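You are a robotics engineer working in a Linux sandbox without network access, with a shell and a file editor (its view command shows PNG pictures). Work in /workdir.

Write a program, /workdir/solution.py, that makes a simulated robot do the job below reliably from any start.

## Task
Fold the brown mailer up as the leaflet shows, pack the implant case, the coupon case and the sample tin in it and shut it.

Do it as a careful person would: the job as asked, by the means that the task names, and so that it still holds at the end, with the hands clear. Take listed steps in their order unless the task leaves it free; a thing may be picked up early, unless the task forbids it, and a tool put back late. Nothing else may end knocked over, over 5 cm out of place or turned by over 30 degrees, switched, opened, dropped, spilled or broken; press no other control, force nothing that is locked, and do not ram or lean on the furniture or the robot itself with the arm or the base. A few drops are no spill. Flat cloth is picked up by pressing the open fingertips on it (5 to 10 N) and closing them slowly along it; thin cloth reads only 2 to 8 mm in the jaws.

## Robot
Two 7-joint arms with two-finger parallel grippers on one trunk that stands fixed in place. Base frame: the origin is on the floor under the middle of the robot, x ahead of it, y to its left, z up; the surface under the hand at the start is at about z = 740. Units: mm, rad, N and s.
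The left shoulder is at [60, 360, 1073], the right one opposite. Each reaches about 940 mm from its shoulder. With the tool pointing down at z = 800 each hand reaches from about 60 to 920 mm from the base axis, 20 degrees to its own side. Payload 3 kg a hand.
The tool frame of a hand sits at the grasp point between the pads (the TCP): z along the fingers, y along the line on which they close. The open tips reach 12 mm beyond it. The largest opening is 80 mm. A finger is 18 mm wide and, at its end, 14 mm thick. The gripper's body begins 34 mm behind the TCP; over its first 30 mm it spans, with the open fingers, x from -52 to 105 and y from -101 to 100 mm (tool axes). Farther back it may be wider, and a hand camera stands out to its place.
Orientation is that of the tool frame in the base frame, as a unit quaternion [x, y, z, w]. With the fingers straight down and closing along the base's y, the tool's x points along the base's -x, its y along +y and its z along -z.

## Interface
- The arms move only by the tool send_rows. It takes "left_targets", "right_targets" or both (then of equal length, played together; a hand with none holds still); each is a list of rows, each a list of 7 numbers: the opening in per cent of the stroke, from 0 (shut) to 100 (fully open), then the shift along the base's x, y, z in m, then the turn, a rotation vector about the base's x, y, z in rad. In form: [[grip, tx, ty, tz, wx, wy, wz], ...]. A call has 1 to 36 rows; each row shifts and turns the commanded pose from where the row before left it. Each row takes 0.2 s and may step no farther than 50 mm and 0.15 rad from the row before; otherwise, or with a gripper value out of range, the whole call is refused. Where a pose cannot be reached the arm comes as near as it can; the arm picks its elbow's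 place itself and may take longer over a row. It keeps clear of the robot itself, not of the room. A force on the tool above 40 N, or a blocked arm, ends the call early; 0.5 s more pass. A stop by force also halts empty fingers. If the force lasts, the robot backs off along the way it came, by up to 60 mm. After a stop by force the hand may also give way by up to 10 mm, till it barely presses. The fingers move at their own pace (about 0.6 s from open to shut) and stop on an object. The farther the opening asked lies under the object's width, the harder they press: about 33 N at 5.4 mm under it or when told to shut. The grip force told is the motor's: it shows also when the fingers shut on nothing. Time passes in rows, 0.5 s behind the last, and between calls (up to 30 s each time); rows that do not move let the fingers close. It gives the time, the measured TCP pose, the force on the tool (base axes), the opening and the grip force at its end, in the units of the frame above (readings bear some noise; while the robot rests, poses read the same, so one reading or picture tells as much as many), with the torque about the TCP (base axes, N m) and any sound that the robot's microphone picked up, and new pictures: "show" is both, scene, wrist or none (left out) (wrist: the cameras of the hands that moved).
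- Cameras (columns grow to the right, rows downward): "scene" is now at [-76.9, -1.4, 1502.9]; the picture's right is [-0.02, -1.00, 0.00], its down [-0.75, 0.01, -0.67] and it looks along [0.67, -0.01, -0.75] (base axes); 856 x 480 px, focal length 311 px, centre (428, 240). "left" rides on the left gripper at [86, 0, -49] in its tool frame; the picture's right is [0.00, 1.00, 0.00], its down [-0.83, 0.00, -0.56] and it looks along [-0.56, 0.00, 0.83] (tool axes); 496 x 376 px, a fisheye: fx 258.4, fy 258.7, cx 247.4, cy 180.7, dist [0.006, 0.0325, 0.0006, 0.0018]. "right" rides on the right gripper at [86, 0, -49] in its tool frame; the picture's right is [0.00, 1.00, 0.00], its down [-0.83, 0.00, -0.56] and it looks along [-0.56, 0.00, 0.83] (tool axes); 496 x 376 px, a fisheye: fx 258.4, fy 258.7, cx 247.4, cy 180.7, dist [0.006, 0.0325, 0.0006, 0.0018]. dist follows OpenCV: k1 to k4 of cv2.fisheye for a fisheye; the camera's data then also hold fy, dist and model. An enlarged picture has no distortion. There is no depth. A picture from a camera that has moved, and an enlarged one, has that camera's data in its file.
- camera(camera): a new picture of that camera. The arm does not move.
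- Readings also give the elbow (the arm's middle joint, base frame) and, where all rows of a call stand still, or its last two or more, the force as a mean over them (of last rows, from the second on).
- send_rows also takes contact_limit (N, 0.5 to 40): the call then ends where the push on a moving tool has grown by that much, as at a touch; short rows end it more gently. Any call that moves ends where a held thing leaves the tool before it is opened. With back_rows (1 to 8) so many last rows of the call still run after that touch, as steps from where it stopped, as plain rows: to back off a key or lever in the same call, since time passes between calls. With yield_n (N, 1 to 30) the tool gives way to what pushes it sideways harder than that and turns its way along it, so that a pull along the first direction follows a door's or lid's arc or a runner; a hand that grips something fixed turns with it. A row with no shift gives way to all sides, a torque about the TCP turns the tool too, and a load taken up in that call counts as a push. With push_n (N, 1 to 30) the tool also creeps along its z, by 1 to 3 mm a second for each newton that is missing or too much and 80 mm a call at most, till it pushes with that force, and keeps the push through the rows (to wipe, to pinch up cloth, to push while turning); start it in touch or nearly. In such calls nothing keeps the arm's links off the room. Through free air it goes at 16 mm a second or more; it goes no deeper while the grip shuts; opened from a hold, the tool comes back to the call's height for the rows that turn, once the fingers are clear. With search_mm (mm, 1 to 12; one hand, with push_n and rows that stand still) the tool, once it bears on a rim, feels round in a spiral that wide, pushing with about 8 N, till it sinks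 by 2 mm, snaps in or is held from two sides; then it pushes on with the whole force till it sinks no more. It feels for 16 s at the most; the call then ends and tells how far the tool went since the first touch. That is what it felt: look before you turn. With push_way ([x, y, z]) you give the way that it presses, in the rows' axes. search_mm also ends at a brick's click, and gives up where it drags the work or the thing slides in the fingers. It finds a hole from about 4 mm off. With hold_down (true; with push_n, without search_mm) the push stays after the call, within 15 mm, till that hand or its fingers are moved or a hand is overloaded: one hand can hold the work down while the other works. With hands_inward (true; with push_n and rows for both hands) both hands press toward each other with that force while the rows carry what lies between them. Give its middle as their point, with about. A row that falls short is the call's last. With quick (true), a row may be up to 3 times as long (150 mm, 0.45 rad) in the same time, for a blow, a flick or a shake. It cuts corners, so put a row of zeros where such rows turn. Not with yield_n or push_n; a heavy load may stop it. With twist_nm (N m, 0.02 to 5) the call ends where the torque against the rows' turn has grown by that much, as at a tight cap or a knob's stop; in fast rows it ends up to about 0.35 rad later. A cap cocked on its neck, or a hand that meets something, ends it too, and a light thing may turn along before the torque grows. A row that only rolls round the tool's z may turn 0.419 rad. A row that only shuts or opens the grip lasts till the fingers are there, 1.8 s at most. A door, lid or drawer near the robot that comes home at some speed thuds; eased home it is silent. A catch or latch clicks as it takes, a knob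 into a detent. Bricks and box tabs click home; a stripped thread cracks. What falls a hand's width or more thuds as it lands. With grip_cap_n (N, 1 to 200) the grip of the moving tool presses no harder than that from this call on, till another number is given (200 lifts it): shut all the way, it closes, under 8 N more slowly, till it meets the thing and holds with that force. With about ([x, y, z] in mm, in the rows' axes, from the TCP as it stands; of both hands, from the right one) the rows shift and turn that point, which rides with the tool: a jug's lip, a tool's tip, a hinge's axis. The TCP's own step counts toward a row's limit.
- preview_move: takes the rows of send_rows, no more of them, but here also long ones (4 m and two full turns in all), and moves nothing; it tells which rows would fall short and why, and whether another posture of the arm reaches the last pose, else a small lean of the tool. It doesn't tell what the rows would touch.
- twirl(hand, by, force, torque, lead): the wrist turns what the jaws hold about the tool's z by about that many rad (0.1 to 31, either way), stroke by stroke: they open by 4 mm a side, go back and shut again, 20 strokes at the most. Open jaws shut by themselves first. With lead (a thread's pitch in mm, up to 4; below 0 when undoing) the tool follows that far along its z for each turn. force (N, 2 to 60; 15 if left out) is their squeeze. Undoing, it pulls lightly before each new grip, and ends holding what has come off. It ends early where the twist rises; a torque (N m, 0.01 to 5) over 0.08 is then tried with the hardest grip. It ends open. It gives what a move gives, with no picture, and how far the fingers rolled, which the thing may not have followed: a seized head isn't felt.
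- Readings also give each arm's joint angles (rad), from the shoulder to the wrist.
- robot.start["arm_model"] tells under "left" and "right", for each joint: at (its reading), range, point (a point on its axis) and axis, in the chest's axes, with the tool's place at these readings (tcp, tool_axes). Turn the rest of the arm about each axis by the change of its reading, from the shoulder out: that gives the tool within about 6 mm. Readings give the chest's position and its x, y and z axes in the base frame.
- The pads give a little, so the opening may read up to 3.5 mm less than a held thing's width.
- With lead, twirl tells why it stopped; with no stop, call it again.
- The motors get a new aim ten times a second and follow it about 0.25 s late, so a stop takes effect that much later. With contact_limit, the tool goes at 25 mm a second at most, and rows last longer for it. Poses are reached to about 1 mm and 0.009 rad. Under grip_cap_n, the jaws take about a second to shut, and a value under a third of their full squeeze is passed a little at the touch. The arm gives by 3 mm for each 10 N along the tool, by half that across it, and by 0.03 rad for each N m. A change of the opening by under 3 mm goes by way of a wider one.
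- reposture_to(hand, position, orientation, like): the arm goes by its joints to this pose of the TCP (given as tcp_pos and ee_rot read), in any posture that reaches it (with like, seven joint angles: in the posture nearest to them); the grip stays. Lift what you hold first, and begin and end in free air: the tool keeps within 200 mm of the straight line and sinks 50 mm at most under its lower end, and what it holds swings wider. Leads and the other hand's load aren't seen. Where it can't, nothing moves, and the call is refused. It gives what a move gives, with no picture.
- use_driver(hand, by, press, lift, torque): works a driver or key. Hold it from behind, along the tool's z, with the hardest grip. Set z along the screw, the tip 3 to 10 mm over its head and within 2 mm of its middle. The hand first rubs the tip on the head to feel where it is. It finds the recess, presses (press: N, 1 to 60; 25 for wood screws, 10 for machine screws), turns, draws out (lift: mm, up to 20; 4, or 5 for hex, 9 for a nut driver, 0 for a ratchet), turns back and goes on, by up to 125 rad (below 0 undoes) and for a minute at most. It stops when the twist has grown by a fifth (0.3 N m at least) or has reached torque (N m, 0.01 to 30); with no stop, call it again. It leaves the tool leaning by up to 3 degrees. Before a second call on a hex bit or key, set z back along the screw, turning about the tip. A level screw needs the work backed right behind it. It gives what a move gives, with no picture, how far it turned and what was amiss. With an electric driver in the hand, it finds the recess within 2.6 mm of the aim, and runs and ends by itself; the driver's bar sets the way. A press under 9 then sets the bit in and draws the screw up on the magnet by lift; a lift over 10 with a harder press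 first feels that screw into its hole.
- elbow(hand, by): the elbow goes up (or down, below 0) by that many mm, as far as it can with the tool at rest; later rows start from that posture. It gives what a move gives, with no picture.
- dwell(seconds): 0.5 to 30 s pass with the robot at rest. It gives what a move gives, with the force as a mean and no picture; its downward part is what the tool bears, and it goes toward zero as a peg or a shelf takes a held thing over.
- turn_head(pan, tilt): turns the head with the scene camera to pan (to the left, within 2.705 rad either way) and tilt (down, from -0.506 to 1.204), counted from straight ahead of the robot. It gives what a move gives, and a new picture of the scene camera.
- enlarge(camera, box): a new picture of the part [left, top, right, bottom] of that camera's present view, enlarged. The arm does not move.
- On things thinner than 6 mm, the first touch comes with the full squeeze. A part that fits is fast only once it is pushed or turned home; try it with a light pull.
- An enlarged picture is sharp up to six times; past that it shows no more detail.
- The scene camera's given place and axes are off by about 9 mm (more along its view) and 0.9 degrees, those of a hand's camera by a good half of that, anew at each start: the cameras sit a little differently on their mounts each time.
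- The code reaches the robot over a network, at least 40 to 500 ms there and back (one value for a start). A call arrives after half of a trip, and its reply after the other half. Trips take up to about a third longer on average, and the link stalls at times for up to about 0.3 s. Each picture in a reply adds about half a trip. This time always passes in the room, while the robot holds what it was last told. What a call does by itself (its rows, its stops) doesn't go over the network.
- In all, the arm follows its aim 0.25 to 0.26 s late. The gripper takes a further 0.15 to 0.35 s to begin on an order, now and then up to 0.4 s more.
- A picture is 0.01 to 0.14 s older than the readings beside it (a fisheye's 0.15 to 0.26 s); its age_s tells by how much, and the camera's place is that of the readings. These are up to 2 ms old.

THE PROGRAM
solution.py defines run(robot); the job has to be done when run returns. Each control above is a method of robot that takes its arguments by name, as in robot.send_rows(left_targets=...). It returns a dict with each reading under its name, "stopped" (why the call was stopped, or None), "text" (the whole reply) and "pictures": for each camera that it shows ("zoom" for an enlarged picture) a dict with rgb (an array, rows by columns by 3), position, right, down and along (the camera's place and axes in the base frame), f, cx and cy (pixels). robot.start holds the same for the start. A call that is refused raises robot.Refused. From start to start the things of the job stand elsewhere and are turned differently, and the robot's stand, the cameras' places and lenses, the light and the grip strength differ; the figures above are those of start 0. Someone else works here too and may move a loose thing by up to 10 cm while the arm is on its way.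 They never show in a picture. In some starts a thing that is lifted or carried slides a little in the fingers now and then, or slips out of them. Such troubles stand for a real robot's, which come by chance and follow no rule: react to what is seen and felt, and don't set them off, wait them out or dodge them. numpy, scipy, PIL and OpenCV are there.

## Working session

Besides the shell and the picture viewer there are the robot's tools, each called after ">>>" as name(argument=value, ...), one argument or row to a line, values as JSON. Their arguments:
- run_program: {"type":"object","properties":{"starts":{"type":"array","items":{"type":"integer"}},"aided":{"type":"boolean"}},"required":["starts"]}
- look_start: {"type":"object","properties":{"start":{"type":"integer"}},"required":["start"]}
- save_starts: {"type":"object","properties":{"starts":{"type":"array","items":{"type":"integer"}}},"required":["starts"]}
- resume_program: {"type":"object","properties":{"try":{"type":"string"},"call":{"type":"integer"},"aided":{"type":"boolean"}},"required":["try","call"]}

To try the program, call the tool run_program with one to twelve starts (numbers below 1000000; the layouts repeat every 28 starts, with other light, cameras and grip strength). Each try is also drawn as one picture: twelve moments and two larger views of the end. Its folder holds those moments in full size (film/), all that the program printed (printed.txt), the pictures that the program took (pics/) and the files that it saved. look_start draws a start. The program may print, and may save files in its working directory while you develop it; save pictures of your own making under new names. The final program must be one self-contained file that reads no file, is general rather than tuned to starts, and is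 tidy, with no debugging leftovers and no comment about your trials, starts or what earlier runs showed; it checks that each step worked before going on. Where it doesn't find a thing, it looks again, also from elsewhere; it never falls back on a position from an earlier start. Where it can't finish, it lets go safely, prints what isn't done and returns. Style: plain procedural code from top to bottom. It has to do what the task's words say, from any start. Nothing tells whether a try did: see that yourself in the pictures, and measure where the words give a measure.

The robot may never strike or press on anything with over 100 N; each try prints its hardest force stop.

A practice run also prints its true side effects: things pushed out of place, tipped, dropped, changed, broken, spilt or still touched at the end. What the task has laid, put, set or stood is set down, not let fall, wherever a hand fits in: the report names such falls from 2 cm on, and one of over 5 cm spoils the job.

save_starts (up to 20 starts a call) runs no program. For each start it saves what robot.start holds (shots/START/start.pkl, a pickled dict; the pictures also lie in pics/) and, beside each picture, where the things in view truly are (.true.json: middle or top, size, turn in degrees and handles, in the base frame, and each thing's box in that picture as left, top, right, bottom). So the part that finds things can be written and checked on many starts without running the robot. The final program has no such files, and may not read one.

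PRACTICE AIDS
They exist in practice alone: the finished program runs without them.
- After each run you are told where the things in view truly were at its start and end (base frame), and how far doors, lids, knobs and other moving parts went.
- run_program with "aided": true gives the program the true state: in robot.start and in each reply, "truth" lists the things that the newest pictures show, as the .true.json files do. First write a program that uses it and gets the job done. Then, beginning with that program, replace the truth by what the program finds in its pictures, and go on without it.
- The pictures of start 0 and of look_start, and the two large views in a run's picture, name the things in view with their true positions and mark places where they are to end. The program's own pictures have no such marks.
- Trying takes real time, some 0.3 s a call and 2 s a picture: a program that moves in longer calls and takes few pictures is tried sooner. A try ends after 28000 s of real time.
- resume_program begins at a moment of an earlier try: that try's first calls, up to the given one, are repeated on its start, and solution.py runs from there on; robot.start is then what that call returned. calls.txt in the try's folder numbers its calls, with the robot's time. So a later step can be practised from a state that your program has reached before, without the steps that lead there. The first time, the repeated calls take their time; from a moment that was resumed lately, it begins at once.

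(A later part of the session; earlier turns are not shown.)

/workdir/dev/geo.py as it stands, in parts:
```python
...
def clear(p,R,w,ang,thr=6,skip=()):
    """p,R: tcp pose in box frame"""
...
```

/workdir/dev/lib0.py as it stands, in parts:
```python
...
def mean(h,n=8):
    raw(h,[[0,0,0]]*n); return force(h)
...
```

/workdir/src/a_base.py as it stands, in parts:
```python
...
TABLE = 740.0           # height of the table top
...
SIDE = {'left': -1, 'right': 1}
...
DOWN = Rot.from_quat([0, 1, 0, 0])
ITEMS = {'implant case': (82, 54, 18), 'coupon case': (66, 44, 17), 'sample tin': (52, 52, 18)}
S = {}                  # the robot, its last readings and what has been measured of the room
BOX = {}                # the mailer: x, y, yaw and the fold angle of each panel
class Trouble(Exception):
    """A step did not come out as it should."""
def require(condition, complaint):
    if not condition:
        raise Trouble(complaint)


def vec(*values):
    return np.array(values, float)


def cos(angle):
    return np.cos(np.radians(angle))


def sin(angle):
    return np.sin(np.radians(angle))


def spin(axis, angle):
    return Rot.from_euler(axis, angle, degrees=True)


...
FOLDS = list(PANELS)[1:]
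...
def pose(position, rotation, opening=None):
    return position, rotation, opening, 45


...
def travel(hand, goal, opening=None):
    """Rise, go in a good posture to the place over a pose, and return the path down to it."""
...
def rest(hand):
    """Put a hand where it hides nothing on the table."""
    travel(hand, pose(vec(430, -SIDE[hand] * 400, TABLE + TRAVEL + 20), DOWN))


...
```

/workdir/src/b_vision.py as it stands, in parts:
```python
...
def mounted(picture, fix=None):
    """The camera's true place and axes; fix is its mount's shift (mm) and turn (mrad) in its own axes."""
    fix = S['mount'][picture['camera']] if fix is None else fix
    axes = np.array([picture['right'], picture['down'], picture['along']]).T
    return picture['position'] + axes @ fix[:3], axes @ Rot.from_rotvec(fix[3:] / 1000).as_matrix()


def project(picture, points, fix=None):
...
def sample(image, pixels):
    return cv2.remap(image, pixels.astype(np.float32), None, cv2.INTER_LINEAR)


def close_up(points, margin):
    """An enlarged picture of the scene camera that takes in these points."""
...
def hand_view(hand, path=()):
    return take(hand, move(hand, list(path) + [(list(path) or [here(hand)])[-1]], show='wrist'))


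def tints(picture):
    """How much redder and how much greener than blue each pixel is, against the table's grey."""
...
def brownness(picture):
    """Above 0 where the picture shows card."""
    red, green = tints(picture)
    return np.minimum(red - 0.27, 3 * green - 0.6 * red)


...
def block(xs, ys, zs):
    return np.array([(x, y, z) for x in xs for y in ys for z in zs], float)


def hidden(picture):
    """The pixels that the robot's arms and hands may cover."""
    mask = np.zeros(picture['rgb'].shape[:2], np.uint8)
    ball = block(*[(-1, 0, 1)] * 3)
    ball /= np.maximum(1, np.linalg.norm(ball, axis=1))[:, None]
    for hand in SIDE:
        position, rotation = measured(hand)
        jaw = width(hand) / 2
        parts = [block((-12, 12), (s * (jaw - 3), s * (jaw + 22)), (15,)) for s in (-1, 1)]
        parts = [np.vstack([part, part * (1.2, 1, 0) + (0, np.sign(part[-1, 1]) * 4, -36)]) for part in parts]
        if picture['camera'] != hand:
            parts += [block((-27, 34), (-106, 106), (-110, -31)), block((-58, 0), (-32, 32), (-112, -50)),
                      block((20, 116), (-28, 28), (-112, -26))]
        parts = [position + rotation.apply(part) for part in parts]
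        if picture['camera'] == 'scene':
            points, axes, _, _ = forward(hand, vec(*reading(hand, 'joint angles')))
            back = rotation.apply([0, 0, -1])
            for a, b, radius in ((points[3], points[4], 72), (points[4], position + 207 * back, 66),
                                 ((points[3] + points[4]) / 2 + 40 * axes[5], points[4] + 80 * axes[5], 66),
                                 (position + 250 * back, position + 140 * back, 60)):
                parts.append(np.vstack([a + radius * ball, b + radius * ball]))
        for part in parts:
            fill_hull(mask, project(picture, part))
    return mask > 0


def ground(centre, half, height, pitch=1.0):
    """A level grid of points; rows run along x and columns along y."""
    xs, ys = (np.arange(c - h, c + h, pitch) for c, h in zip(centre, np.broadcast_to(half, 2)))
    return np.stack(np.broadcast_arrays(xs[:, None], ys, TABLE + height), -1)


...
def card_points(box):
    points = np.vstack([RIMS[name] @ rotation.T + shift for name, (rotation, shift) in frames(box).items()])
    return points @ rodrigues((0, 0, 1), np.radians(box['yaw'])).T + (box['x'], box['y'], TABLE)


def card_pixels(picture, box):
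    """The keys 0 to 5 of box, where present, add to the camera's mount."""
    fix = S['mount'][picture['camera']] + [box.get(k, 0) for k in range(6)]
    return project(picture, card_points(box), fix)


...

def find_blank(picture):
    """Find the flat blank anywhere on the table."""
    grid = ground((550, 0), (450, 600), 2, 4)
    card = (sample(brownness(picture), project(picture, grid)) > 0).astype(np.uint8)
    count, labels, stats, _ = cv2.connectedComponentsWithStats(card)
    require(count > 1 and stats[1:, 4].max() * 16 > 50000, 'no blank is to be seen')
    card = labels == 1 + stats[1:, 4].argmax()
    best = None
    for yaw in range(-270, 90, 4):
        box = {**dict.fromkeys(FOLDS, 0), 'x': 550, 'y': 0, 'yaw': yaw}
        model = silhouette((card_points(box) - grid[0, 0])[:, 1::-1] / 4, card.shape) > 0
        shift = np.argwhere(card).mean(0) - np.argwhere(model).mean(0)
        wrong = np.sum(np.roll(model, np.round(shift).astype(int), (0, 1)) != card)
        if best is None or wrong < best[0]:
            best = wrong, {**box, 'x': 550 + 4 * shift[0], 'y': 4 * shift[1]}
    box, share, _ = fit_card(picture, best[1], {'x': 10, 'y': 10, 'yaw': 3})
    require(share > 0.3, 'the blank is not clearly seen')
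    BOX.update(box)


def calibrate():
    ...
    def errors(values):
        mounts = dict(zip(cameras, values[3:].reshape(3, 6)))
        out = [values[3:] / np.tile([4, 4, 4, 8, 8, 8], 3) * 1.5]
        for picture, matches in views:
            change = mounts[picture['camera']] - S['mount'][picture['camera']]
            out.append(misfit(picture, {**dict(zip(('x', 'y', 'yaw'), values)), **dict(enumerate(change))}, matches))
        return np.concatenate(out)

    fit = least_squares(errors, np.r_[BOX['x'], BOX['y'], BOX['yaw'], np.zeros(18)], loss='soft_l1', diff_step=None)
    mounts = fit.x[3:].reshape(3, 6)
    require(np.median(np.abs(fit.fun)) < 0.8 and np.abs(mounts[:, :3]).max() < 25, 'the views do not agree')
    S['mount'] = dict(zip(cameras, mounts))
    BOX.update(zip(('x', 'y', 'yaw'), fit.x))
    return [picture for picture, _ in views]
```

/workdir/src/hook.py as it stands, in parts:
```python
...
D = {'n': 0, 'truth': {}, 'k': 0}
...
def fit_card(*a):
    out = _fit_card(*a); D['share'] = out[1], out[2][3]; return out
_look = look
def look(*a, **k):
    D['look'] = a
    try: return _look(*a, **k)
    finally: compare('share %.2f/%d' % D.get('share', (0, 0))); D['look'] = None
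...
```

>>> run_program(
  starts=[0,8,9,6],
  aided=true,
)

```text
start 0: the program ran to its end; ended at 53 s after 30 calls; force stops 0; side effects: none; picture: runs/087_start0/film.png
truly, at the start (base frame, mm): brown mailer middle [605.0, -52.0, 741.0], turned -137.0 degrees; implant case middle [514.0, 335.0, 749.0], turned -148.0 degrees; brown mailer inside top [608.0, -55.0, 743.0], turned -137.0 degrees; coupon case middle [526.0, -368.0, 748.0], turned -28.0 degrees; sample tin middle [550.0, -275.0, 749.0], turned -90.0 degrees; brown mailer left front ear middle [631.0, 87.0, 741.0], turned to -0.0 degrees (shut 90.0, open 0.0); brown mailer front wall middle [547.0, 11.0, 741.0], turned to 0.0 degrees (shut 90.0, open 0.0); brown mailer left outer wall middle [699.0, 35.0, 741.0], turned to -0.0 degrees (shut 90.0, open 0.0); brown mailer left wall top middle [727.0, 61.0, 741.0], turned to -0.0 degrees (shut 90.0, open 0.0); brown mailer right lid wing middle [642.0, -249.0, 741.0], turned to 0.0 degrees (shut 90.0, open 0.0); brown mailer left inner wall middle [754.0, 86.0, 741.0], turned to -0.0 degrees (shut 90.0, open 0.0); brown mailer right back ear middle [580.0, -190.0, 741.0], turned to 0.0 degrees (shut 90.0, open 0.0); brown mailer right front ear middle [465.0, -66.0, 741.0], turned to -0.0 degrees (shut 90.0, open 0.0); brown mailer left back ear middle [746.0, -37.0, 741.0], turned to 0.0 degrees (shut 90.0, open 0.0); brown mailer tuck flap middle [776.0, -236.0, 741.0], turned to -0.0 degrees (shut 90.0, open 0.0); brown mailer lid middle [721.0, -177.0, 741.0], turned to -0.0 degrees (shut 90.0, open 0.0)
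truly, at the end (base frame, mm): brown mailer middle [605.0, -52.0, 741.0], turned -137.0 degrees; implant case middle [514.0, 335.0, 749.0], turned -148.0 degrees; brown mailer inside top [608.0, -55.0, 743.0], turned -137.0 degrees; coupon case middle [526.0, -368.0, 748.0], turned -28.0 degrees; sample tin middle [550.0, -275.0, 749.0], turned -90.0 degrees; brown mailer right inner wall middle [457.0, -189.0, 741.0], turned to -0.0 degrees (shut 90.0, open 0.0); brown mailer right wall top middle [484.0, -164.0, 741.0], turned to -0.0 degrees (shut 90.0, open 0.0); brown mailer right back ear middle [580.0, -190.0, 741.0], turned to 0.0 degrees (shut 90.0, open 0.0); brown mailer right lid wing middle [642.0, -249.0, 741.0], turned to 0.0 degrees (shut 90.0, open 0.0); brown mailer right outer wall middle [512.0, -139.0, 741.0], turned to -0.0 degrees (shut 90.0, open 0.0); brown mailer right front ear middle [465.0, -66.0, 741.0], turned to -0.0 degrees (shut 90.0, open 0.0); brown mailer lid middle [721.0, -177.0, 741.0], turned to -0.0 degrees (shut 90.0, open 0.0)
truly, parts that move: brown mailer left front ear turns from 90 (shut) to 0 (open) degrees: -0 at the start, -0 to -0 on the way, -0 at the end; brown mailer front wall turns from 90 (shut) to 0 (open) degrees: 0 at the start, 0 to 0 on the way, 0 at the end; brown mailer left outer wall turns from 90 (shut) to 0 (open) degrees: -0 at the start, -0 to -0 on the way, -0 at the end; brown mailer left wall top turns from 90 (shut) to 0 (open) degrees: -0 at the start, -0 to -0 on the way, -0 at the end; brown mailer right lid wing turns from 90 (shut) to 0 (open) degrees: 0 at the start, 0 to 0 on the way, 0 at the end; brown mailer left inner wall turns from 90 (shut) to 0 (open) degrees: -0 at the start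, -0 to -0 on the way, -0 at the end; brown mailer right back ear turns from 90 (shut) to 0 (open) degrees: 0 at the start, 0 to 0 on the way, 0 at the end; brown mailer right front ear turns from 90 (shut) to 0 (open) degrees: -0 at the start, -0 to -0 on the way, -0 at the end

start 8: the program ran to its end; ended at 46 s after 30 calls; force stops 0; side effects: none; picture: runs/087_start8/film.png
truly, at the start (base frame, mm): brown mailer middle [459.0, -10.0, 741.0], turned -156.0 degrees; implant case middle [421.0, 263.0, 749.0], turned 39.0 degrees; brown mailer inside top [461.0, -14.0, 743.0], turned -156.0 degrees; coupon case middle [446.0, -279.0, 748.0], turned -149.0 degrees; sample tin middle [590.0, -348.0, 749.0], turned -152.0 degrees; brown mailer tuck flap middle [561.0, -240.0, 741.0], turned to -0.0 degrees (shut 90.0, open 0.0); brown mailer left inner wall middle [645.0, 72.0, 741.0], turned to -0.0 degrees (shut 90.0, open 0.0); brown mailer left wall top middle [611.0, 57.0, 741.0], turned to -0.0 degrees (shut 90.0, open 0.0); brown mailer left front ear middle [528.0, 113.0, 741.0], turned to -0.0 degrees (shut 90.0, open 0.0); brown mailer left outer wall middle [576.0, 42.0, 741.0], turned to -0.0 degrees (shut 90.0, open 0.0); brown mailer lid middle [529.0, -166.0, 741.0], turned to -0.0 degrees (shut 90.0, open 0.0); brown mailer right lid wing middle [430.0, -209.0, 741.0], turned to 0.0 degrees (shut 90.0, open 0.0); brown mailer left back ear middle [597.0, -42.0, 741.0], turned to 0.0 degrees (shut 90.0, open 0.0); brown mailer front wall middle [425.0, 68.0, 741.0], turned to 0.0 degrees (shut 90.0, open 0.0); brown mailer left lid wing middle [626.0, -122.0, 741.0], turned to 0.0 degrees (shut 90.0, open 0.0);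 leaflet middle [906.0, -31.0, 873.0], turned -103.0 degrees
truly, at the end (base frame, mm): brown mailer middle [459.0, -10.0, 741.0], turned -156.0 degrees; implant case middle [421.0, 263.0, 749.0], turned 39.0 degrees; brown mailer inside top [461.0, -14.0, 743.0], turned -156.0 degrees; coupon case middle [356.0, -303.0, 748.0], turned -149.0 degrees; sample tin middle [590.0, -348.0, 749.0], turned -152.0 degrees; brown mailer right lid wing middle [430.0, -209.0, 741.0], turned to 0.0 degrees (shut 90.0, open 0.0); brown mailer tuck flap middle [561.0, -240.0, 741.0], turned to -0.0 degrees (shut 90.0, open 0.0); brown mailer lid middle [529.0, -166.0, 741.0], turned to -0.0 degrees (shut 90.0, open 0.0); brown mailer right back ear middle [391.0, -133.0, 741.0], turned to 0.0 degrees (shut 90.0, open 0.0); brown mailer left front ear middle [528.0, 113.0, 741.0], turned to -0.0 degrees (shut 90.0, open 0.0); brown mailer back wall middle [494.0, -89.0, 741.0], turned to -0.0 degrees (shut 90.0, open 0.0); brown mailer front wall middle [425.0, 68.0, 741.0], turned to 0.0 degrees (shut 90.0, open 0.0); brown mailer left lid wing middle [626.0, -122.0, 741.0], turned to 0.0 degrees (shut 90.0, open 0.0); brown mailer right inner wall middle [274.0, -92.0, 741.0], turned to -0.0 degrees (shut 90.0, open 0.0); brown mailer right wall top middle [308.0, -77.0, 741.0], turned to -0.0 degrees (shut 90.0, open 0.0); brown mailer right outer wall middle [342.0, -62.0, 741.0], turned to -0.0 degrees (shut 90.0, open 0.0)
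truly, parts that move: brown mailer tuck flap turns from 90 (shut) to 0 (open) degrees: -0 at the start, -0 to -0 on the way, -0 at the end; brown mailer left inner wall turns from 90 (shut) to 0 (open) degrees: -0 at the start, -0 to -0 on the way, -0 at the end; brown mailer left wall top turns from 90 (shut) to 0 (open) degrees: -0 at the start, -0 to -0 on the way, -0 at the end; brown mailer left front ear turns from 90 (shut) to 0 (open) degrees: -0 at the start, -0 to -0 on the way, -0 at the end; brown mailer left outer wall turns from 90 (shut) to 0 (open) degrees: -0 at the start, -0 to -0 on the way, -0 at the end; brown mailer lid turns from 90 (shut) to 0 (open) degrees: -0 at the start, -0 to -0 on the way, -0 at the end; brown mailer right lid wing turns from 90 (shut) to 0 (open) degrees: 0 at the start, 0 to 0 on the way, 0 at the end; brown mailer left back ear turns from 90 (shut) to 0 (open) degrees: 0 at the start, 0 to 0 on the way, 0 at the end

start 9: the program ran to its end; ended at 53 s after 30 calls; force stops 0; side effects: none; picture: runs/087_start9/film.png
truly, at the start (base frame, mm): brown mailer middle [425.0, 162.0, 741.0], turned -115.0 degrees; implant case middle [338.0, 436.0, 749.0], turned 158.0 degrees; brown mailer inside top [429.0, 160.0, 743.0], turned -115.0 degrees; coupon case middle [438.0, -238.0, 748.0], turned 98.0 degrees; sample tin middle [481.0, -112.0, 749.0], turned -26.0 degrees; brown mailer left inner wall middle [511.0, 346.0, 741.0], turned to -0.0 degrees (shut 90.0, open 0.0); brown mailer left wall top middle [495.0, 312.0, 741.0], turned to -0.0 degrees (shut 90.0, open 0.0); brown mailer left outer wall middle [479.0, 278.0, 741.0], turned to -0.0 degrees (shut 90.0, open 0.0); brown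 mailer left front ear middle [396.0, 300.0, 741.0], turned to -0.0 degrees (shut 90.0, open 0.0); brown mailer left back ear middle [549.0, 228.0, 741.0], turned to 0.0 degrees (shut 90.0, open 0.0); brown mailer right inner wall middle [339.0, -22.0, 741.0], turned to -0.0 degrees (shut 90.0, open 0.0); brown mailer right wall top middle [355.0, 12.0, 741.0], turned to -0.0 degrees (shut 90.0, open 0.0); brown mailer right back ear middle [454.0, 24.0, 741.0], turned to 0.0 degrees (shut 90.0, open 0.0); brown mailer right outer wall middle [371.0, 46.0, 741.0], turned to -0.0 degrees (shut 90.0, open 0.0); brown mailer right lid wing middle [533.0, -7.0, 741.0], turned to 0.0 degrees (shut 90.0, open 0.0); brown mailer left lid wing middle [624.0, 188.0, 741.0], turned to 0.0 degrees (shut 90.0, open 0.0)
truly, at the end (base frame, mm): brown mailer middle [425.0, 162.0, 741.0], turned -115.0 degrees; implant case middle [338.0, 436.0, 749.0], turned 158.0 degrees; brown mailer inside top [429.0, 160.0, 743.0], turned -115.0 degrees; coupon case middle [438.0, -238.0, 748.0], turned 98.0 degrees; sample tin middle [481.0, -112.0, 749.0], turned -26.0 degrees; brown mailer left inner wall middle [511.0, 346.0, 741.0], turned to -0.0 degrees (shut 90.0, open 0.0); brown mailer left front ear middle [396.0, 300.0, 741.0], turned to -0.0 degrees (shut 90.0, open 0.0); brown mailer left wall top middle [495.0, 312.0, 741.0], turned to -0.0 degrees (shut 90.0, open 0.0); brown mailer left outer wall middle [479.0, 278.0, 741.0], turned to -0.0 degrees (shut 90.0, open 0.0); brown mailer left back ear middle [549.0, 228.0, 741.0], turned to 0.0 degrees (shut 90.0, open 0.0); brown mailer front wall middle [347.0, 198.0, 741.0], turned to 0.0 degrees (shut 90.0, open 0.0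); brown mailer back wall middle [503.0, 126.0, 741.0], turned to -0.0 degrees (shut 90.0, open 0.0); brown mailer left lid wing middle [624.0, 188.0, 741.0], turned to 0.0 degrees (shut 90.0, open 0.0); brown mailer right front ear middle [301.0, 96.0, 741.0], turned to -0.0 degrees (shut 90.0, open 0.0); brown mailer lid middle [579.0, 90.0, 741.0], turned to -0.0 degrees (shut 90.0, open 0.0); brown mailer right outer wall middle [371.0, 46.0, 741.0], turned to -0.0 degrees (shut 90.0, open 0.0)
truly, parts that move: brown mailer left inner wall turns from 90 (shut) to 0 (open) degrees: -0 at the start, -0 to -0 on the way, -0 at the end; brown mailer left wall top turns from 90 (shut) to 0 (open) degrees: -0 at the start, -0 to -0 on the way, -0 at the end; brown mailer left outer wall turns from 90 (shut) to 0 (open) degrees: -0 at the start, -0 to -0 on the way, -0 at the end; brown mailer left front ear turns from 90 (shut) to 0 (open) degrees: -0 at the start, -0 to -0 on the way, -0 at the end; brown mailer left back ear turns from 90 (shut) to 0 (open) degrees: 0 at the start, 0 to 0 on the way, 0 at the end; brown mailer right inner wall turns from 90 (shut) to 0 (open) degrees: -0 at the start, -0 to -0 on the way, -0 at the end; brown mailer right wall top turns from 90 (shut) to 0 (open) degrees: -0 at the start, -0 to -0 on the way, -0 at the end; brown mailer right back ear turns from 90 (shut) to 0 (open) degrees: 0 at the start, 0 to 0 on the way, 0 at the end

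start 6: the program crashed; ended at 2 s after 1 calls; force stops 0; side effects: none; picture: runs/087_start6/film.png
truly, at the start (base frame, mm): brown mailer middle [517.0, 119.0, 741.0], turned -36.0 degrees; implant case middle [422.0, 420.0, 749.0], turned 44.0 degrees; brown mailer inside top [520.0, 122.0, 743.0], turned -36.0 degrees; coupon case middle [374.0, -243.0, 748.0], turned -114.0 degrees; sample tin middle [455.0, -145.0, 749.0], turned 100.0 degrees; brown mailer right front ear middle [558.0, -16.0, 741.0], turned to -0.0 degrees (shut 90.0, open 0.0); brown mailer left back ear middle [477.0, 254.0, 741.0], turned to 0.0 degrees (shut 90.0, open 0.0); brown mailer left outer wall middle [414.0, 195.0, 741.0], turned to -0.0 degrees (shut 90.0, open 0.0); brown mailer left wall top middle [384.0, 217.0, 741.0], turned to -0.0 degrees (shut 90.0, open 0.0); brown mailer left inner wall middle [354.0, 239.0, 741.0], turned to -0.0 degrees (shut 90.0, open 0.0); brown mailer right inner wall middle [680.0, -1.0, 741.0], turned to -0.0 degrees (shut 90.0, open 0.0); brown mailer right wall top middle [651.0, 20.0, 741.0], turned to -0.0 degrees (shut 90.0, open 0.0); brown mailer left lid wing middle [532.0, 319.0, 741.0], turned to 0.0 degrees (shut 90.0, open 0.0); brown mailer right outer wall middle [620.0, 43.0, 741.0], turned to -0.0 degrees (shut 90.0, open 0.0); brown mailer back wall middle [568.0, 188.0, 741.0], turned to -0.0 degrees (shut 90.0, open 0.0); brown mailer left front ear middle [376.0, 118.0, 741.0], turned to -0.0 degrees (shut 90.0, open 0.0)
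truly, at the end (base frame, mm): brown mailer middle [517.0, 119.0, 741.0], turned -36.0 degrees; implant case middle [422.0, 420.0, 749.0], turned 44.0 degrees; brown mailer inside top [520.0, 122.0, 743.0], turned -36.0 degrees; coupon case middle [374.0, -243.0, 748.0], turned -114.0 degrees; sample tin middle [455.0, -145.0, 749.0], turned 100.0 degrees; brown mailer right front ear middle [558.0, -16.0, 741.0], turned to -0.0 degrees (shut 90.0, open 0.0); brown mailer right inner wall middle [680.0, -1.0, 741.0], turned to -0.0 degrees (shut 90.0, open 0.0); brown mailer left lid wing middle [532.0, 319.0, 741.0], turned to 0.0 degrees (shut 90.0, open 0.0); brown mailer right wall top middle [651.0, 20.0, 741.0], turned to -0.0 degrees (shut 90.0, open 0.0); brown mailer right outer wall middle [620.0, 43.0, 741.0], turned to -0.0 degrees (shut 90.0, open 0.0); brown mailer left back ear middle [477.0, 254.0, 741.0], turned to 0.0 degrees (shut 90.0, open 0.0); brown mailer left inner wall middle [354.0, 239.0, 741.0], turned to -0.0 degrees (shut 90.0, open 0.0); brown mailer left wall top middle [384.0, 217.0, 741.0], turned to -0.0 degrees (shut 90.0, open 0.0); brown mailer front wall middle [466.0, 50.0, 741.0], turned to 0.0 degrees (shut 90.0, open 0.0); brown mailer left outer wall middle [414.0, 195.0, 741.0], turned to -0.0 degrees (shut 90.0, open 0.0); leaflet middle [845.0, 25.0, 873.0], turned -98.0 degrees
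truly, parts that move: brown mailer right front ear turns from 90 (shut) to 0 (open) degrees: -0 at the start, -0 to -0 on the way, -0 at the end; brown mailer left back ear turns from 90 (shut) to 0 (open) degrees: 0 at the start, 0 to 0 on the way, 0 at the end; brown mailer left outer wall turns from 90 (shut) to 0 (open) degrees: -0 at the start, -0 to -0 on the way, -0 at the end; brown mailer left wall top turns from 90 (shut) to 0 (open) degrees: -0 at the start, -0 to -0 on the way, -0 at the end; brown mailer left inner wall turns from 90 (shut) to 0 (open) degrees: -0 at the start, -0 to -0 on the way, -0 at the end; brown mailer right inner wall turns from 90 (shut) to 0 (open) degrees: -0 at the start, -0 to -0 on the way, -0 at the end; brown mailer right wall top turns from 90 (shut) to 0 (open) degrees: -0 at the start, -0 to -0 on the way, -0 at the end; brown mailer left lid wing turns from 90 (shut) to 0 (open) degrees: 0 at the start, 0 to 0 on the way, 0 at the end
Traceback (most recent call last):
  File "solution.py", line 735, in run
    for hand in SIDE: rest(hand)
                      ~~~~^^^^^^
  File "solution.py", line 362, in rest
    travel(hand, pose(vec(430, -SIDE[hand] * 400, TABLE + TRAVEL + 20), DOWN))
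    ~~~~~~^^^^^^^^^^^^^^^^^^^^^^^^^^^^^^^^^^^^^^^^^^^^^^^^^^^^^^^^^^^^^^^^^^^^
  File "solution.py", line 346, in travel
    move(hand, lifted(hand, TRAVEL) + [opened(lifted(hand, TRAVEL)[0], opening)])
               ~~~~~~^^^^^^^^^^^^^^
  File "solution.py", line 340, in lifted
    return paced(30, shifted(here(hand), z=max(0, TABLE + height - S['aim'][hand][0][2])))
                     ~~~~~~~^^^^^^^^^^^^^^^^^^^^^^^^^^^^^^^^^^^^^^^^^^^^^^^^^^^^^^^^^^^^^
  File "solution.py", line 252, in shifted
    return (p[0] + heading().apply([u, v, z]), *p[1:])
                   ~~~~~~~^^
  File "solution.py", line 109, in heading
    return spin('z', BOX['yaw'])
                     ~~~^^^^^^^
KeyError: 'yaw'
```

```bash
cd /workdir; for d in $(ls -d runs/* | tail -4); do echo $d; ls $d | head -5 | tr '\n' ' '; grep -v "^#" $d/log.txt | cut -c1-330; done
```

```text
runs/087_start0
calls.txt film film.png log.txt pics      found at 607 -55 -137 err u-1.1 v-3.5 yaw0.4  
     calibrated at 607 -52 -137 err u1.0 v-1.3 yaw0.4  
{'scene': array([ 4.6, -1.9, -0.9,  0. , -8.9,  3.1]), 'left': array([  3.8,  -4.8,  -4.7,  -5.4,  -7.2, -10.1]), 'right': array([  4.9,  -5.4,  -2.9, -16.3,  -4.9,   5.4])}
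runs/087_start6
calls.txt film film.png log.txt pics runs/087_start8
calls.txt film film.png log.txt pics      found at 477 -11 -156 err u16.3 v-8.3 yaw0.3  
     calibrated at 459 -11 -156 err u-0.1 v-0.7 yaw0.1  
{'scene': array([ 5.6,  8.9, -5.5, -4.5, -7. ,  1.4]), 'left': array([  0.4,   4.2,  -5.1, -15.7,  -2.2,   9.9]), 'right': array([ 0.2,  0.7, -9.6,  2.5, -2.1,  1.4])}
runs/087_start9
calls.txt film film.png log.txt pics      found at 415 177 -115 err u9.7 v15.5 yaw-0.0  
     calibrated at 426 162 -115 err u0.1 v-0.5 yaw0.0  
{'scene': array([12. , -5.3, -5.7,  7. ,  4.1,  2.5]), 'left': array([  0.2,   1.7,   5.9, -13.9,   5.1,   8.5]), 'right': array([ 0.4, -3.1,  7.5, -7.9,  8.4,  4. ])}
```

```bash
cd /workdir; cat > vp.py <<'E'
"""helpers to load saved views offline"""
import sys,pickle,glob,importlib.util,cv2,numpy as np
src=''.join(open(f).read() for f in sorted(glob.glob('/workdir/src/[a-e]_*.py')))+open('/workdir/src/hook.py').read()
exec(compile(src,'sol','exec'),globals())
def log(*a): print(*a)
def load(f):
    v=pickle.load(open(f,'rb')); S.update(reply=v['reply'],mount=v['mount'],arm=v['arm'],edge=v.get('edge')); BOX.clear(); BOX.update(v['BOX']); D['truth']=v['truth']
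    k=list(v['pics'])[0]; p=dict(v['pics'][k],camera='scene' if k=='zoom' else k); p['rgb']=cv2.imdecode(p['rgb'],1)
    return p,v
def views(run): return sorted(glob.glob(f'/workdir/runs/{run}*/view_*.pkl'))
def sheet(ims,cols,scale=1):
    h=max(i.shape[0] for i in ims); w=max(i.shape[1] for i in ims); W=np.zeros((h*((len(ims)+cols-1)//cols),w*cols,3),np.uint8)
    for k,i in enumerate(ims): W[h*(k//cols):h*(k//cols)+i.shape[0],w*(k%cols):w*(k%cols)+i.shape[1]]=i
    cv2.imwrite('/workdir/pics/m.png',cv2.resize(W,None,fx=scale,fy=scale,interpolation=cv2.INTER_AREA)[...,::-1])
def overlay(p,box=None):
    im=p['rgb'].copy(); m=hidden(p); im[m]=im[m]*0.6
    for x,y in card_pixels(p,box or BOX):
        if 0<=x<im.shape[1]-1 and 0<=y<im.shape[0]-1: im[int(round(y)),int(round(x))]=(255,0,0)
    return im
E
python3 - <<'E'
from vp import *
fs=views('087_start8'); print([f[-7:-4] for f in fs])
ims=[]
for f in fs[1:]:
    p,v=load(f); ims.append(overlay(p) if len(ims)<4 else p['rgb'])
sheet(ims,3,0.75)
E
```

```text
['003', '005', '007', '010', '012', '015', '016', '018', '021', '023', '026', '028']
```

View /workdir/pics/m.png

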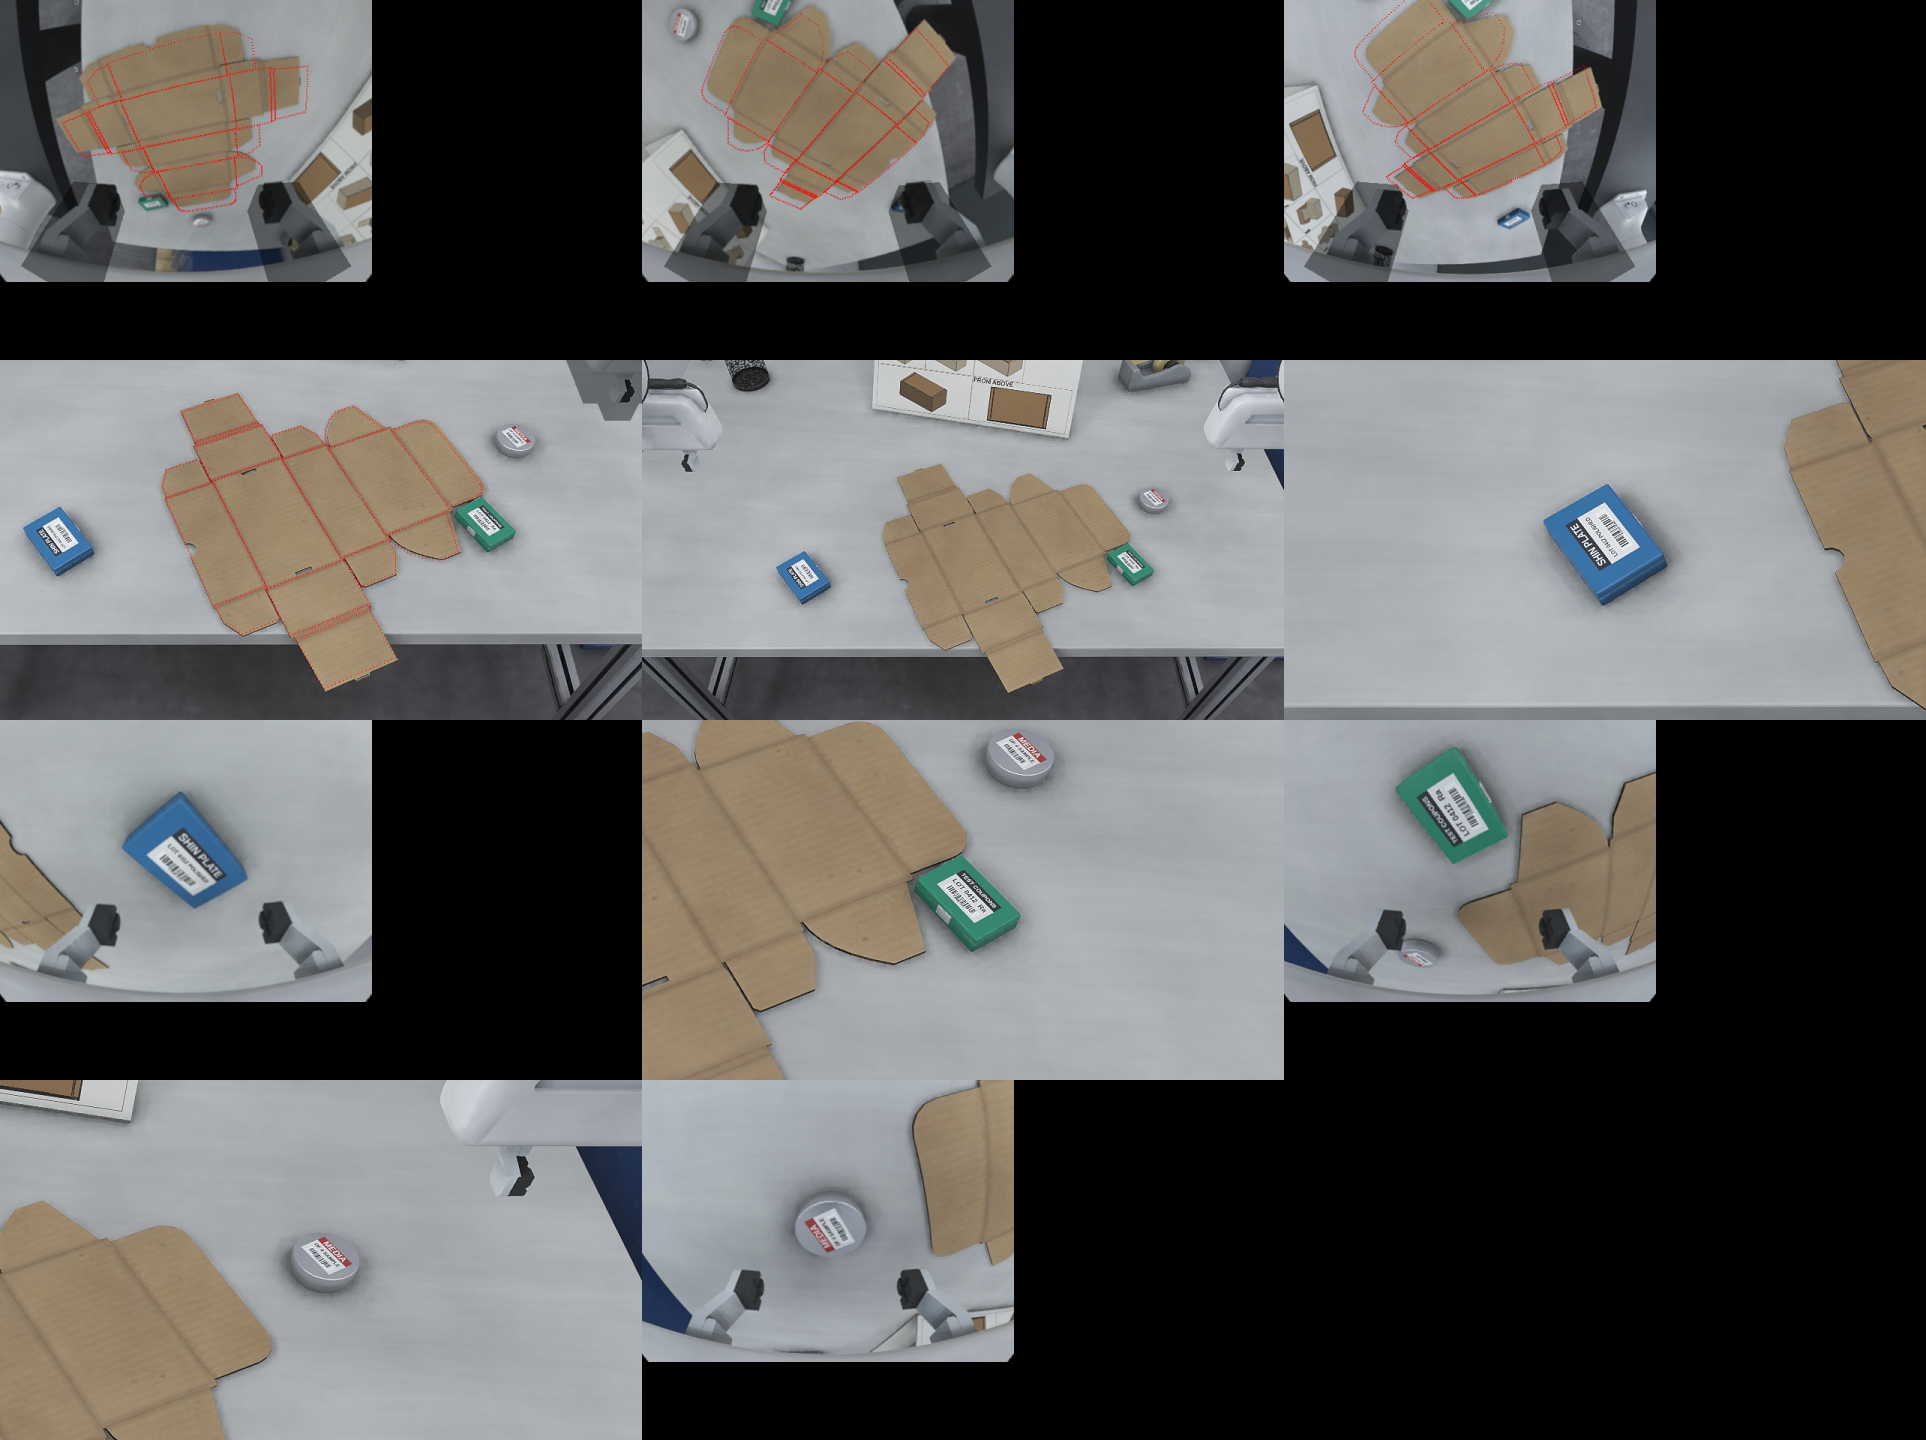

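```bash
cd /workdir
python3 - <<'E'
import re
s=open('src/b_vision.py').read()
a=s.index('def look('); b=s.index('def find_blank')
s=s[:a]+'''def look(expected=None):
    """Measure the mailer anew; expected gives a guess for the folds that have just been worked."""
    BOX.update(expected or {})
    folds = {k: 12 if k in (expected or {}) else 3 for k in FOLDS if BOX[k] or k in (expected or {})}
    for margin, doubt in ((35, 1), (130, 2.5)):
        picture = close_up(card_points(BOX), margin)
        spread = {'x': 6 * doubt ** 2, 'y': 6 * doubt ** 2, 'yaw': 2.5 * doubt, **{k: s * doubt for k, s in folds.items()}}
        box, share, _ = fit_card(picture, BOX, spread)
        if share > 0.6:
            BOX.update(box)
            return picture
    raise Trouble('the mailer does not look as it should')


'''+s[b:]
s=s.replace(", diff_step=None","")
s=s.replace("(points[3], points[4], 72)","(points[3] + 0.3 * (points[4] - points[3]), points[4], 66)")
open('src/b_vision.py','w').write(s)
E
cat > src/c_items.py <<'E'
# ---------------------------------------------------------------- measuring the table and the things to pack

def find_edge(pictures):
    """The x of the table's near edge, from hand cameras that look down from over the table."""
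    found = []
    for picture in pictures:
        origin, _ = mounted(picture)
        grid = ground(((origin[0] + 170) / 2, BOX['y']), ((origin[0] - 170) / 2, 260), 0)
        pixels = project(picture, grid)
        light = sample(picture['rgb'].astype(np.float32).mean(2), pixels)
        card = sample(np.float32((brownness(picture) > 0) | hidden(picture)), pixels) > 0
        spoilt = cv2.dilate(np.uint8(card | (light == 0)), np.ones((15, 15), np.uint8)) > 0
        step = np.where(spoilt, 0, cv2.Sobel(cv2.GaussianBlur(light, (0, 0), 1.5), cv2.CV_32F, 0, 1) / 8)
        found += list(grid[step.argmax(0), 0, 0][step.max(0) > 5])
    require(len(found) > 80, "the table's edge is not seen")
    found = np.array(found)
    crowd = (np.abs(found[:, None] - found) < 3).sum(1)
    return found[np.abs(found - found[crowd.argmax()]) < 3].mean()


def item_colour(picture, name):
    """The pixels that have the colour of a case, or of the red band on the tin's label."""
    red, green = tints(picture)
    if name == 'implant case':
        return (red < -0.55) & (green < -0.12)
    if name == 'coupon case':
        return (green - red > 0.55) & (green > 0)
    return (red > 0.35) & (red - green > 0.7 * red)


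def fit_case(points, name, origin, level):
    """Fit a case to the points of its colour, laid out at the height of its top."""
    length, breadth, height = ITEMS[name]
    ways = np.c_[cos(np.arange(0, 360, 10)), sin(np.arange(0, 360, 10))]
    reach = (points @ ways.T).max(0)
    shrink = 1 - height / (origin[2] - TABLE - level + height)
    middle, best = (points.min(0) + points.max(0)) / 2, None
    for yaw in range(180):
        top = middle + spin('z', yaw).apply(block((2 - length / 2, length / 2 - 2), (2 - breadth / 2, breadth / 2 - 2), (0,)))[:, :2]
        corners = np.vstack([top, origin[:2] + (top - origin[:2]) * shrink])
        gap = reach - 2 - (corners @ ways.T).max(0)
        shift = 2 * gap @ ways / len(ways)
        error = np.sqrt(np.mean((gap - ways @ shift) ** 2))
        if best is None or error < best[0]:
            best = error, vec(*(middle + shift), yaw)
    return best


def fit_tin(points, picture, level):
    """The red band lies off the tin's middle; the printed part of the label shows which way."""
    middle, size, yaw = cv2.minAreaRect(points.astype(np.float32))
    if size[0] < size[1]:
        size, yaw = size[::-1], yaw + 90
    light = picture['rgb'].astype(np.float32).mean(2)
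    contrast = []
    for side in (-1, 1):
        patch = spin('z', yaw).apply(block(np.arange(-13, 14), side * np.arange(6, 13), (0,))) + (*middle, TABLE + level)
        contrast.append(np.percentile(sample(light, project(picture, patch[None])), 85))
    side = 1 if contrast[1] > contrast[0] else -1
    error = np.hypot(size[0] - 33, size[1] - 7) / 3
    return error, vec(*(middle + side * 8.5 * vec(-sin(yaw), cos(yaw))), yaw)


def find_item(picture, name, centre=(550, 0), half=(400, 640), floor=0):
    """Where a thing lies (x, y, yaw of its length), or None if the picture does not show it whole."""
    level = floor + ITEMS[name][2]
    grid = ground(centre, half, level)
    mask = np.uint8(sample(np.float32(item_colour(picture, name)), project(picture, grid)) > 0.5)
    count, labels, stats, _ = cv2.connectedComponentsWithStats(cv2.dilate(mask, np.ones((5, 5), np.uint8)))
    fits = []
    for label in range(1, count):
        if 150 < stats[label, 4] < 9000:
            points = grid[(labels == label) & (mask > 0)][:, :2]
            fits.append(fit_tin(points, picture, level) if name == 'sample tin'
                        else fit_case(points, name, mounted(picture)[0], level))
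    error, place = min(fits, key=lambda fit: fit[0], default=(99, None))
    return place if error < 3 else None


def survey():
    """A picture of the whole working part of the table; notes where the things lie."""
    picture = close_up([(S['edge'], -500, TABLE), (S['edge'], 500, TABLE), (S['edge'] + 480, 0, TABLE)], 0)
    S['items'] = {name: find_item(picture, name) for name in ITEMS if name not in S['packed']}
    return picture


def locate(name):
    """Find a thing on the table: with the scene camera, else with each hand's camera in turn."""
    for hand in SIDE:
        rest(hand)
    survey()
    for hand in SIDE:
        for x, y in ((170, 420), (170, 180), (380, 380), (380, 140)):
            if S['items'][name] is None:
                travel(hand, pose(vec(min(S['edge'] + x, 700), -SIDE[hand] * y, TABLE + 300), DOWN))
                S['items'][name] = find_item(hand_view(hand), name)
        if S['items'][name] is None:
            rest(hand)
    require(S['items'][name] is not None, f'the {name} is not to be seen')


E
cat > /tmp/t.py <<'E'
from vp import *
import time
for run in ('087_start0','087_start8','087_start9'):
    fs=views(run); p,v=load(fs[5]); mount=v['mount']; box=dict(BOX); pics=[]
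    for f in (fs[1],fs[3]):
        p,v=load(f); S['mount']=mount; BOX.update(box); print(run,'edge',find_edge([p]))
    for f in fs[5:]:
        p,v=load(f); out=[]
        for t in v['truth']:
            if t['name'] in ITEMS:
                r=find_item(p,t['name']); out.append((t['name'][:4],None if r is None else np.r_[r[:2]-t['centre'][:2],(r[2]-t['yaw']+90)%180-90]))
                if r is not None and 'tin' in t['name']: out.append(spin('z',-t['yaw']).apply([*(r[:2]-t['centre'][:2]),0])[:2])
        print(f[-7:-4],p['camera'],*out)
E
PYTHONPATH=. python3 /tmp/t.py
```

```text
Traceback (most recent call last):
  File "/tmp/t.py", line 1, in <module>
    from vp import *
  File "/workdir/vp.py", line 2, in <module>
    import sys,pickle,glob,importlib.util,cv2,numpy as np
ModuleNotFoundError: No module named 'cv2'
```

```bash
cd /workdir; echo $PYTHONPATH; python3 - < /tmp/t.py
```

```text
087_start0 edge 234.13524590163934
087_start0 edge 395.9219512195122
015 scene ('impl', array([ 3. ,  1.8, -1. ])) ('coup', None) ('samp', None)
016 scene ('impl', array([ 2.1,  1.1, -1. ])) ('coup', None) ('samp', None)
018 left ('impl', array([-0.4,  0.4, -1. ])) ('coup', None) ('samp', None)
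021 scene ('impl', None) ('coup', array([-1. , -1.5,  0. ])) ('samp', array([-0.5, -1. ,  0. ])) [ 1.  -0.5]
023 right ('impl', None) ('coup', array([-4.4,  0.7, -1. ])) ('samp', None)
026 scene ('impl', None) ('coup', array([-1.2, -1.3,  0. ])) ('samp', array([ 0.5, -0.5,  0. ])) [0.5 0.5]
028 right ('impl', None) ('coup', array([-4.7, -0.1, -2. ])) ('samp', None)
087_start8 edge 209.0
087_start8 edge 211.7282051282051
015 scene ('impl', array([0.2, 1.2, 1. ])) ('coup', array([ 0.1, -0.2, -1. ])) ('samp', None)
016 scene ('impl', array([0. , 0.6, 1. ])) ('coup', None) ('samp', None)
018 left ('impl', array([-1. ,  1.4,  1. ])) ('coup', None) ('samp', None)
021 scene ('impl', None) ('coup', array([-0.4, -0.6, -1. ])) ('samp', None)
023 right ('impl', None) ('coup', array([15.1,  6.8,  0. ])) ('samp', None)
026 scene ('impl', None) ('coup', None) ('samp', array([-1.1, -0.8,  0.4])) [1.3 0.2]
028 right ('impl', None) ('coup', None) ('samp', array([-1.5,  2.7, -0.2])) [ 0.1 -3.1]
087_start9 edge 246.70428015564204
087_start9 edge 245.59466666666665
015 scene ('impl', array([0.9, 2.5, 0. ])) ('coup', None) ('samp', None)
016 scene ('impl', array([0.5, 1.7, 0. ])) ('coup', None) ('samp', None)
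018 left ('impl', array([-1.7,  0.5,  0. ])) ('coup', None) ('samp', None)
021 scene ('impl', None) ('coup', array([-0.2, -1.5,  0. ])) ('samp', None)
023 right ('impl', None) ('coup', array([-1.9, -0. ,  0. ])) ('samp', None)
026 scene ('impl', None) ('coup', array([-0.2, -1.5,  0. ])) ('samp', array([ 0.5, -0.8,  0.4])) [ 0.8 -0.5]
028 right ('impl', None) ('coup', None) ('samp', array([-0.8,  1.4, -0.6])) [-1.3  0.9]
```

```bash
cd /workdir; python3 - <<'E'
from vp import *
ims=[]
for run in ('087_start0','087_start8','087_start9'):
    fs=views(run); p,v=load(fs[5]); mount=v['mount']; box=dict(BOX)
    for f in (fs[1],fs[3]):
        p,v=load(f); S['mount']=mount; BOX.update(box); g=ground((330,BOX['y']),(160,260),0); ims.append(sample(p['rgb'],project(p,g))[::-1,::-1])
for run in ('087_start0','087_start8','087_start9'):
    fs=views(run); p,v=load(fs[6]); row=[]
    for n in ('coupon case','sample tin'):
        t=[t for t in v['truth'] if t['name']==n][0]; g=ground(t['centre'][:2],50,18,0.4); px=project(p,g); r,gr=tints(p)
        row.append(sample(p['rgb'],px)); m=sample(np.float32(item_colour(p,n)),px); row.append(np.uint8(np.dstack([m]*3)*255))
        print(n,np.round(np.percentile(sample(r,px),[1,10,99,99.8]),2).tolist(),np.round(np.percentile(sample(r-gr,px),[1,10,99,99.8]),2).tolist())
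    ims+= [np.hstack(row[:2]),np.hstack(row[2:])]
sheet(ims,4,0.8)
E
```

```text
coupon case [0.0, 0.0, 0.0, 0.0] [0.0, 0.0, 0.0, 0.0]
sample tin [0.0, 0.0, 0.0, 0.0] [0.0, 0.0, 0.0, 0.0]
coupon case [0.0, 0.0, 0.0, 0.0] [0.0, 0.0, 0.0, 0.0]
sample tin [0.0, 0.0, 0.0, 0.0] [0.0, 0.0, 0.0, 0.0]
coupon case [0.0, 0.0, 0.0, 0.0] [0.0, 0.0, 0.0, 0.0]
sample tin [0.0, 0.0, 0.0, 0.0] [0.0, 0.0, 0.0, 0.0]
```

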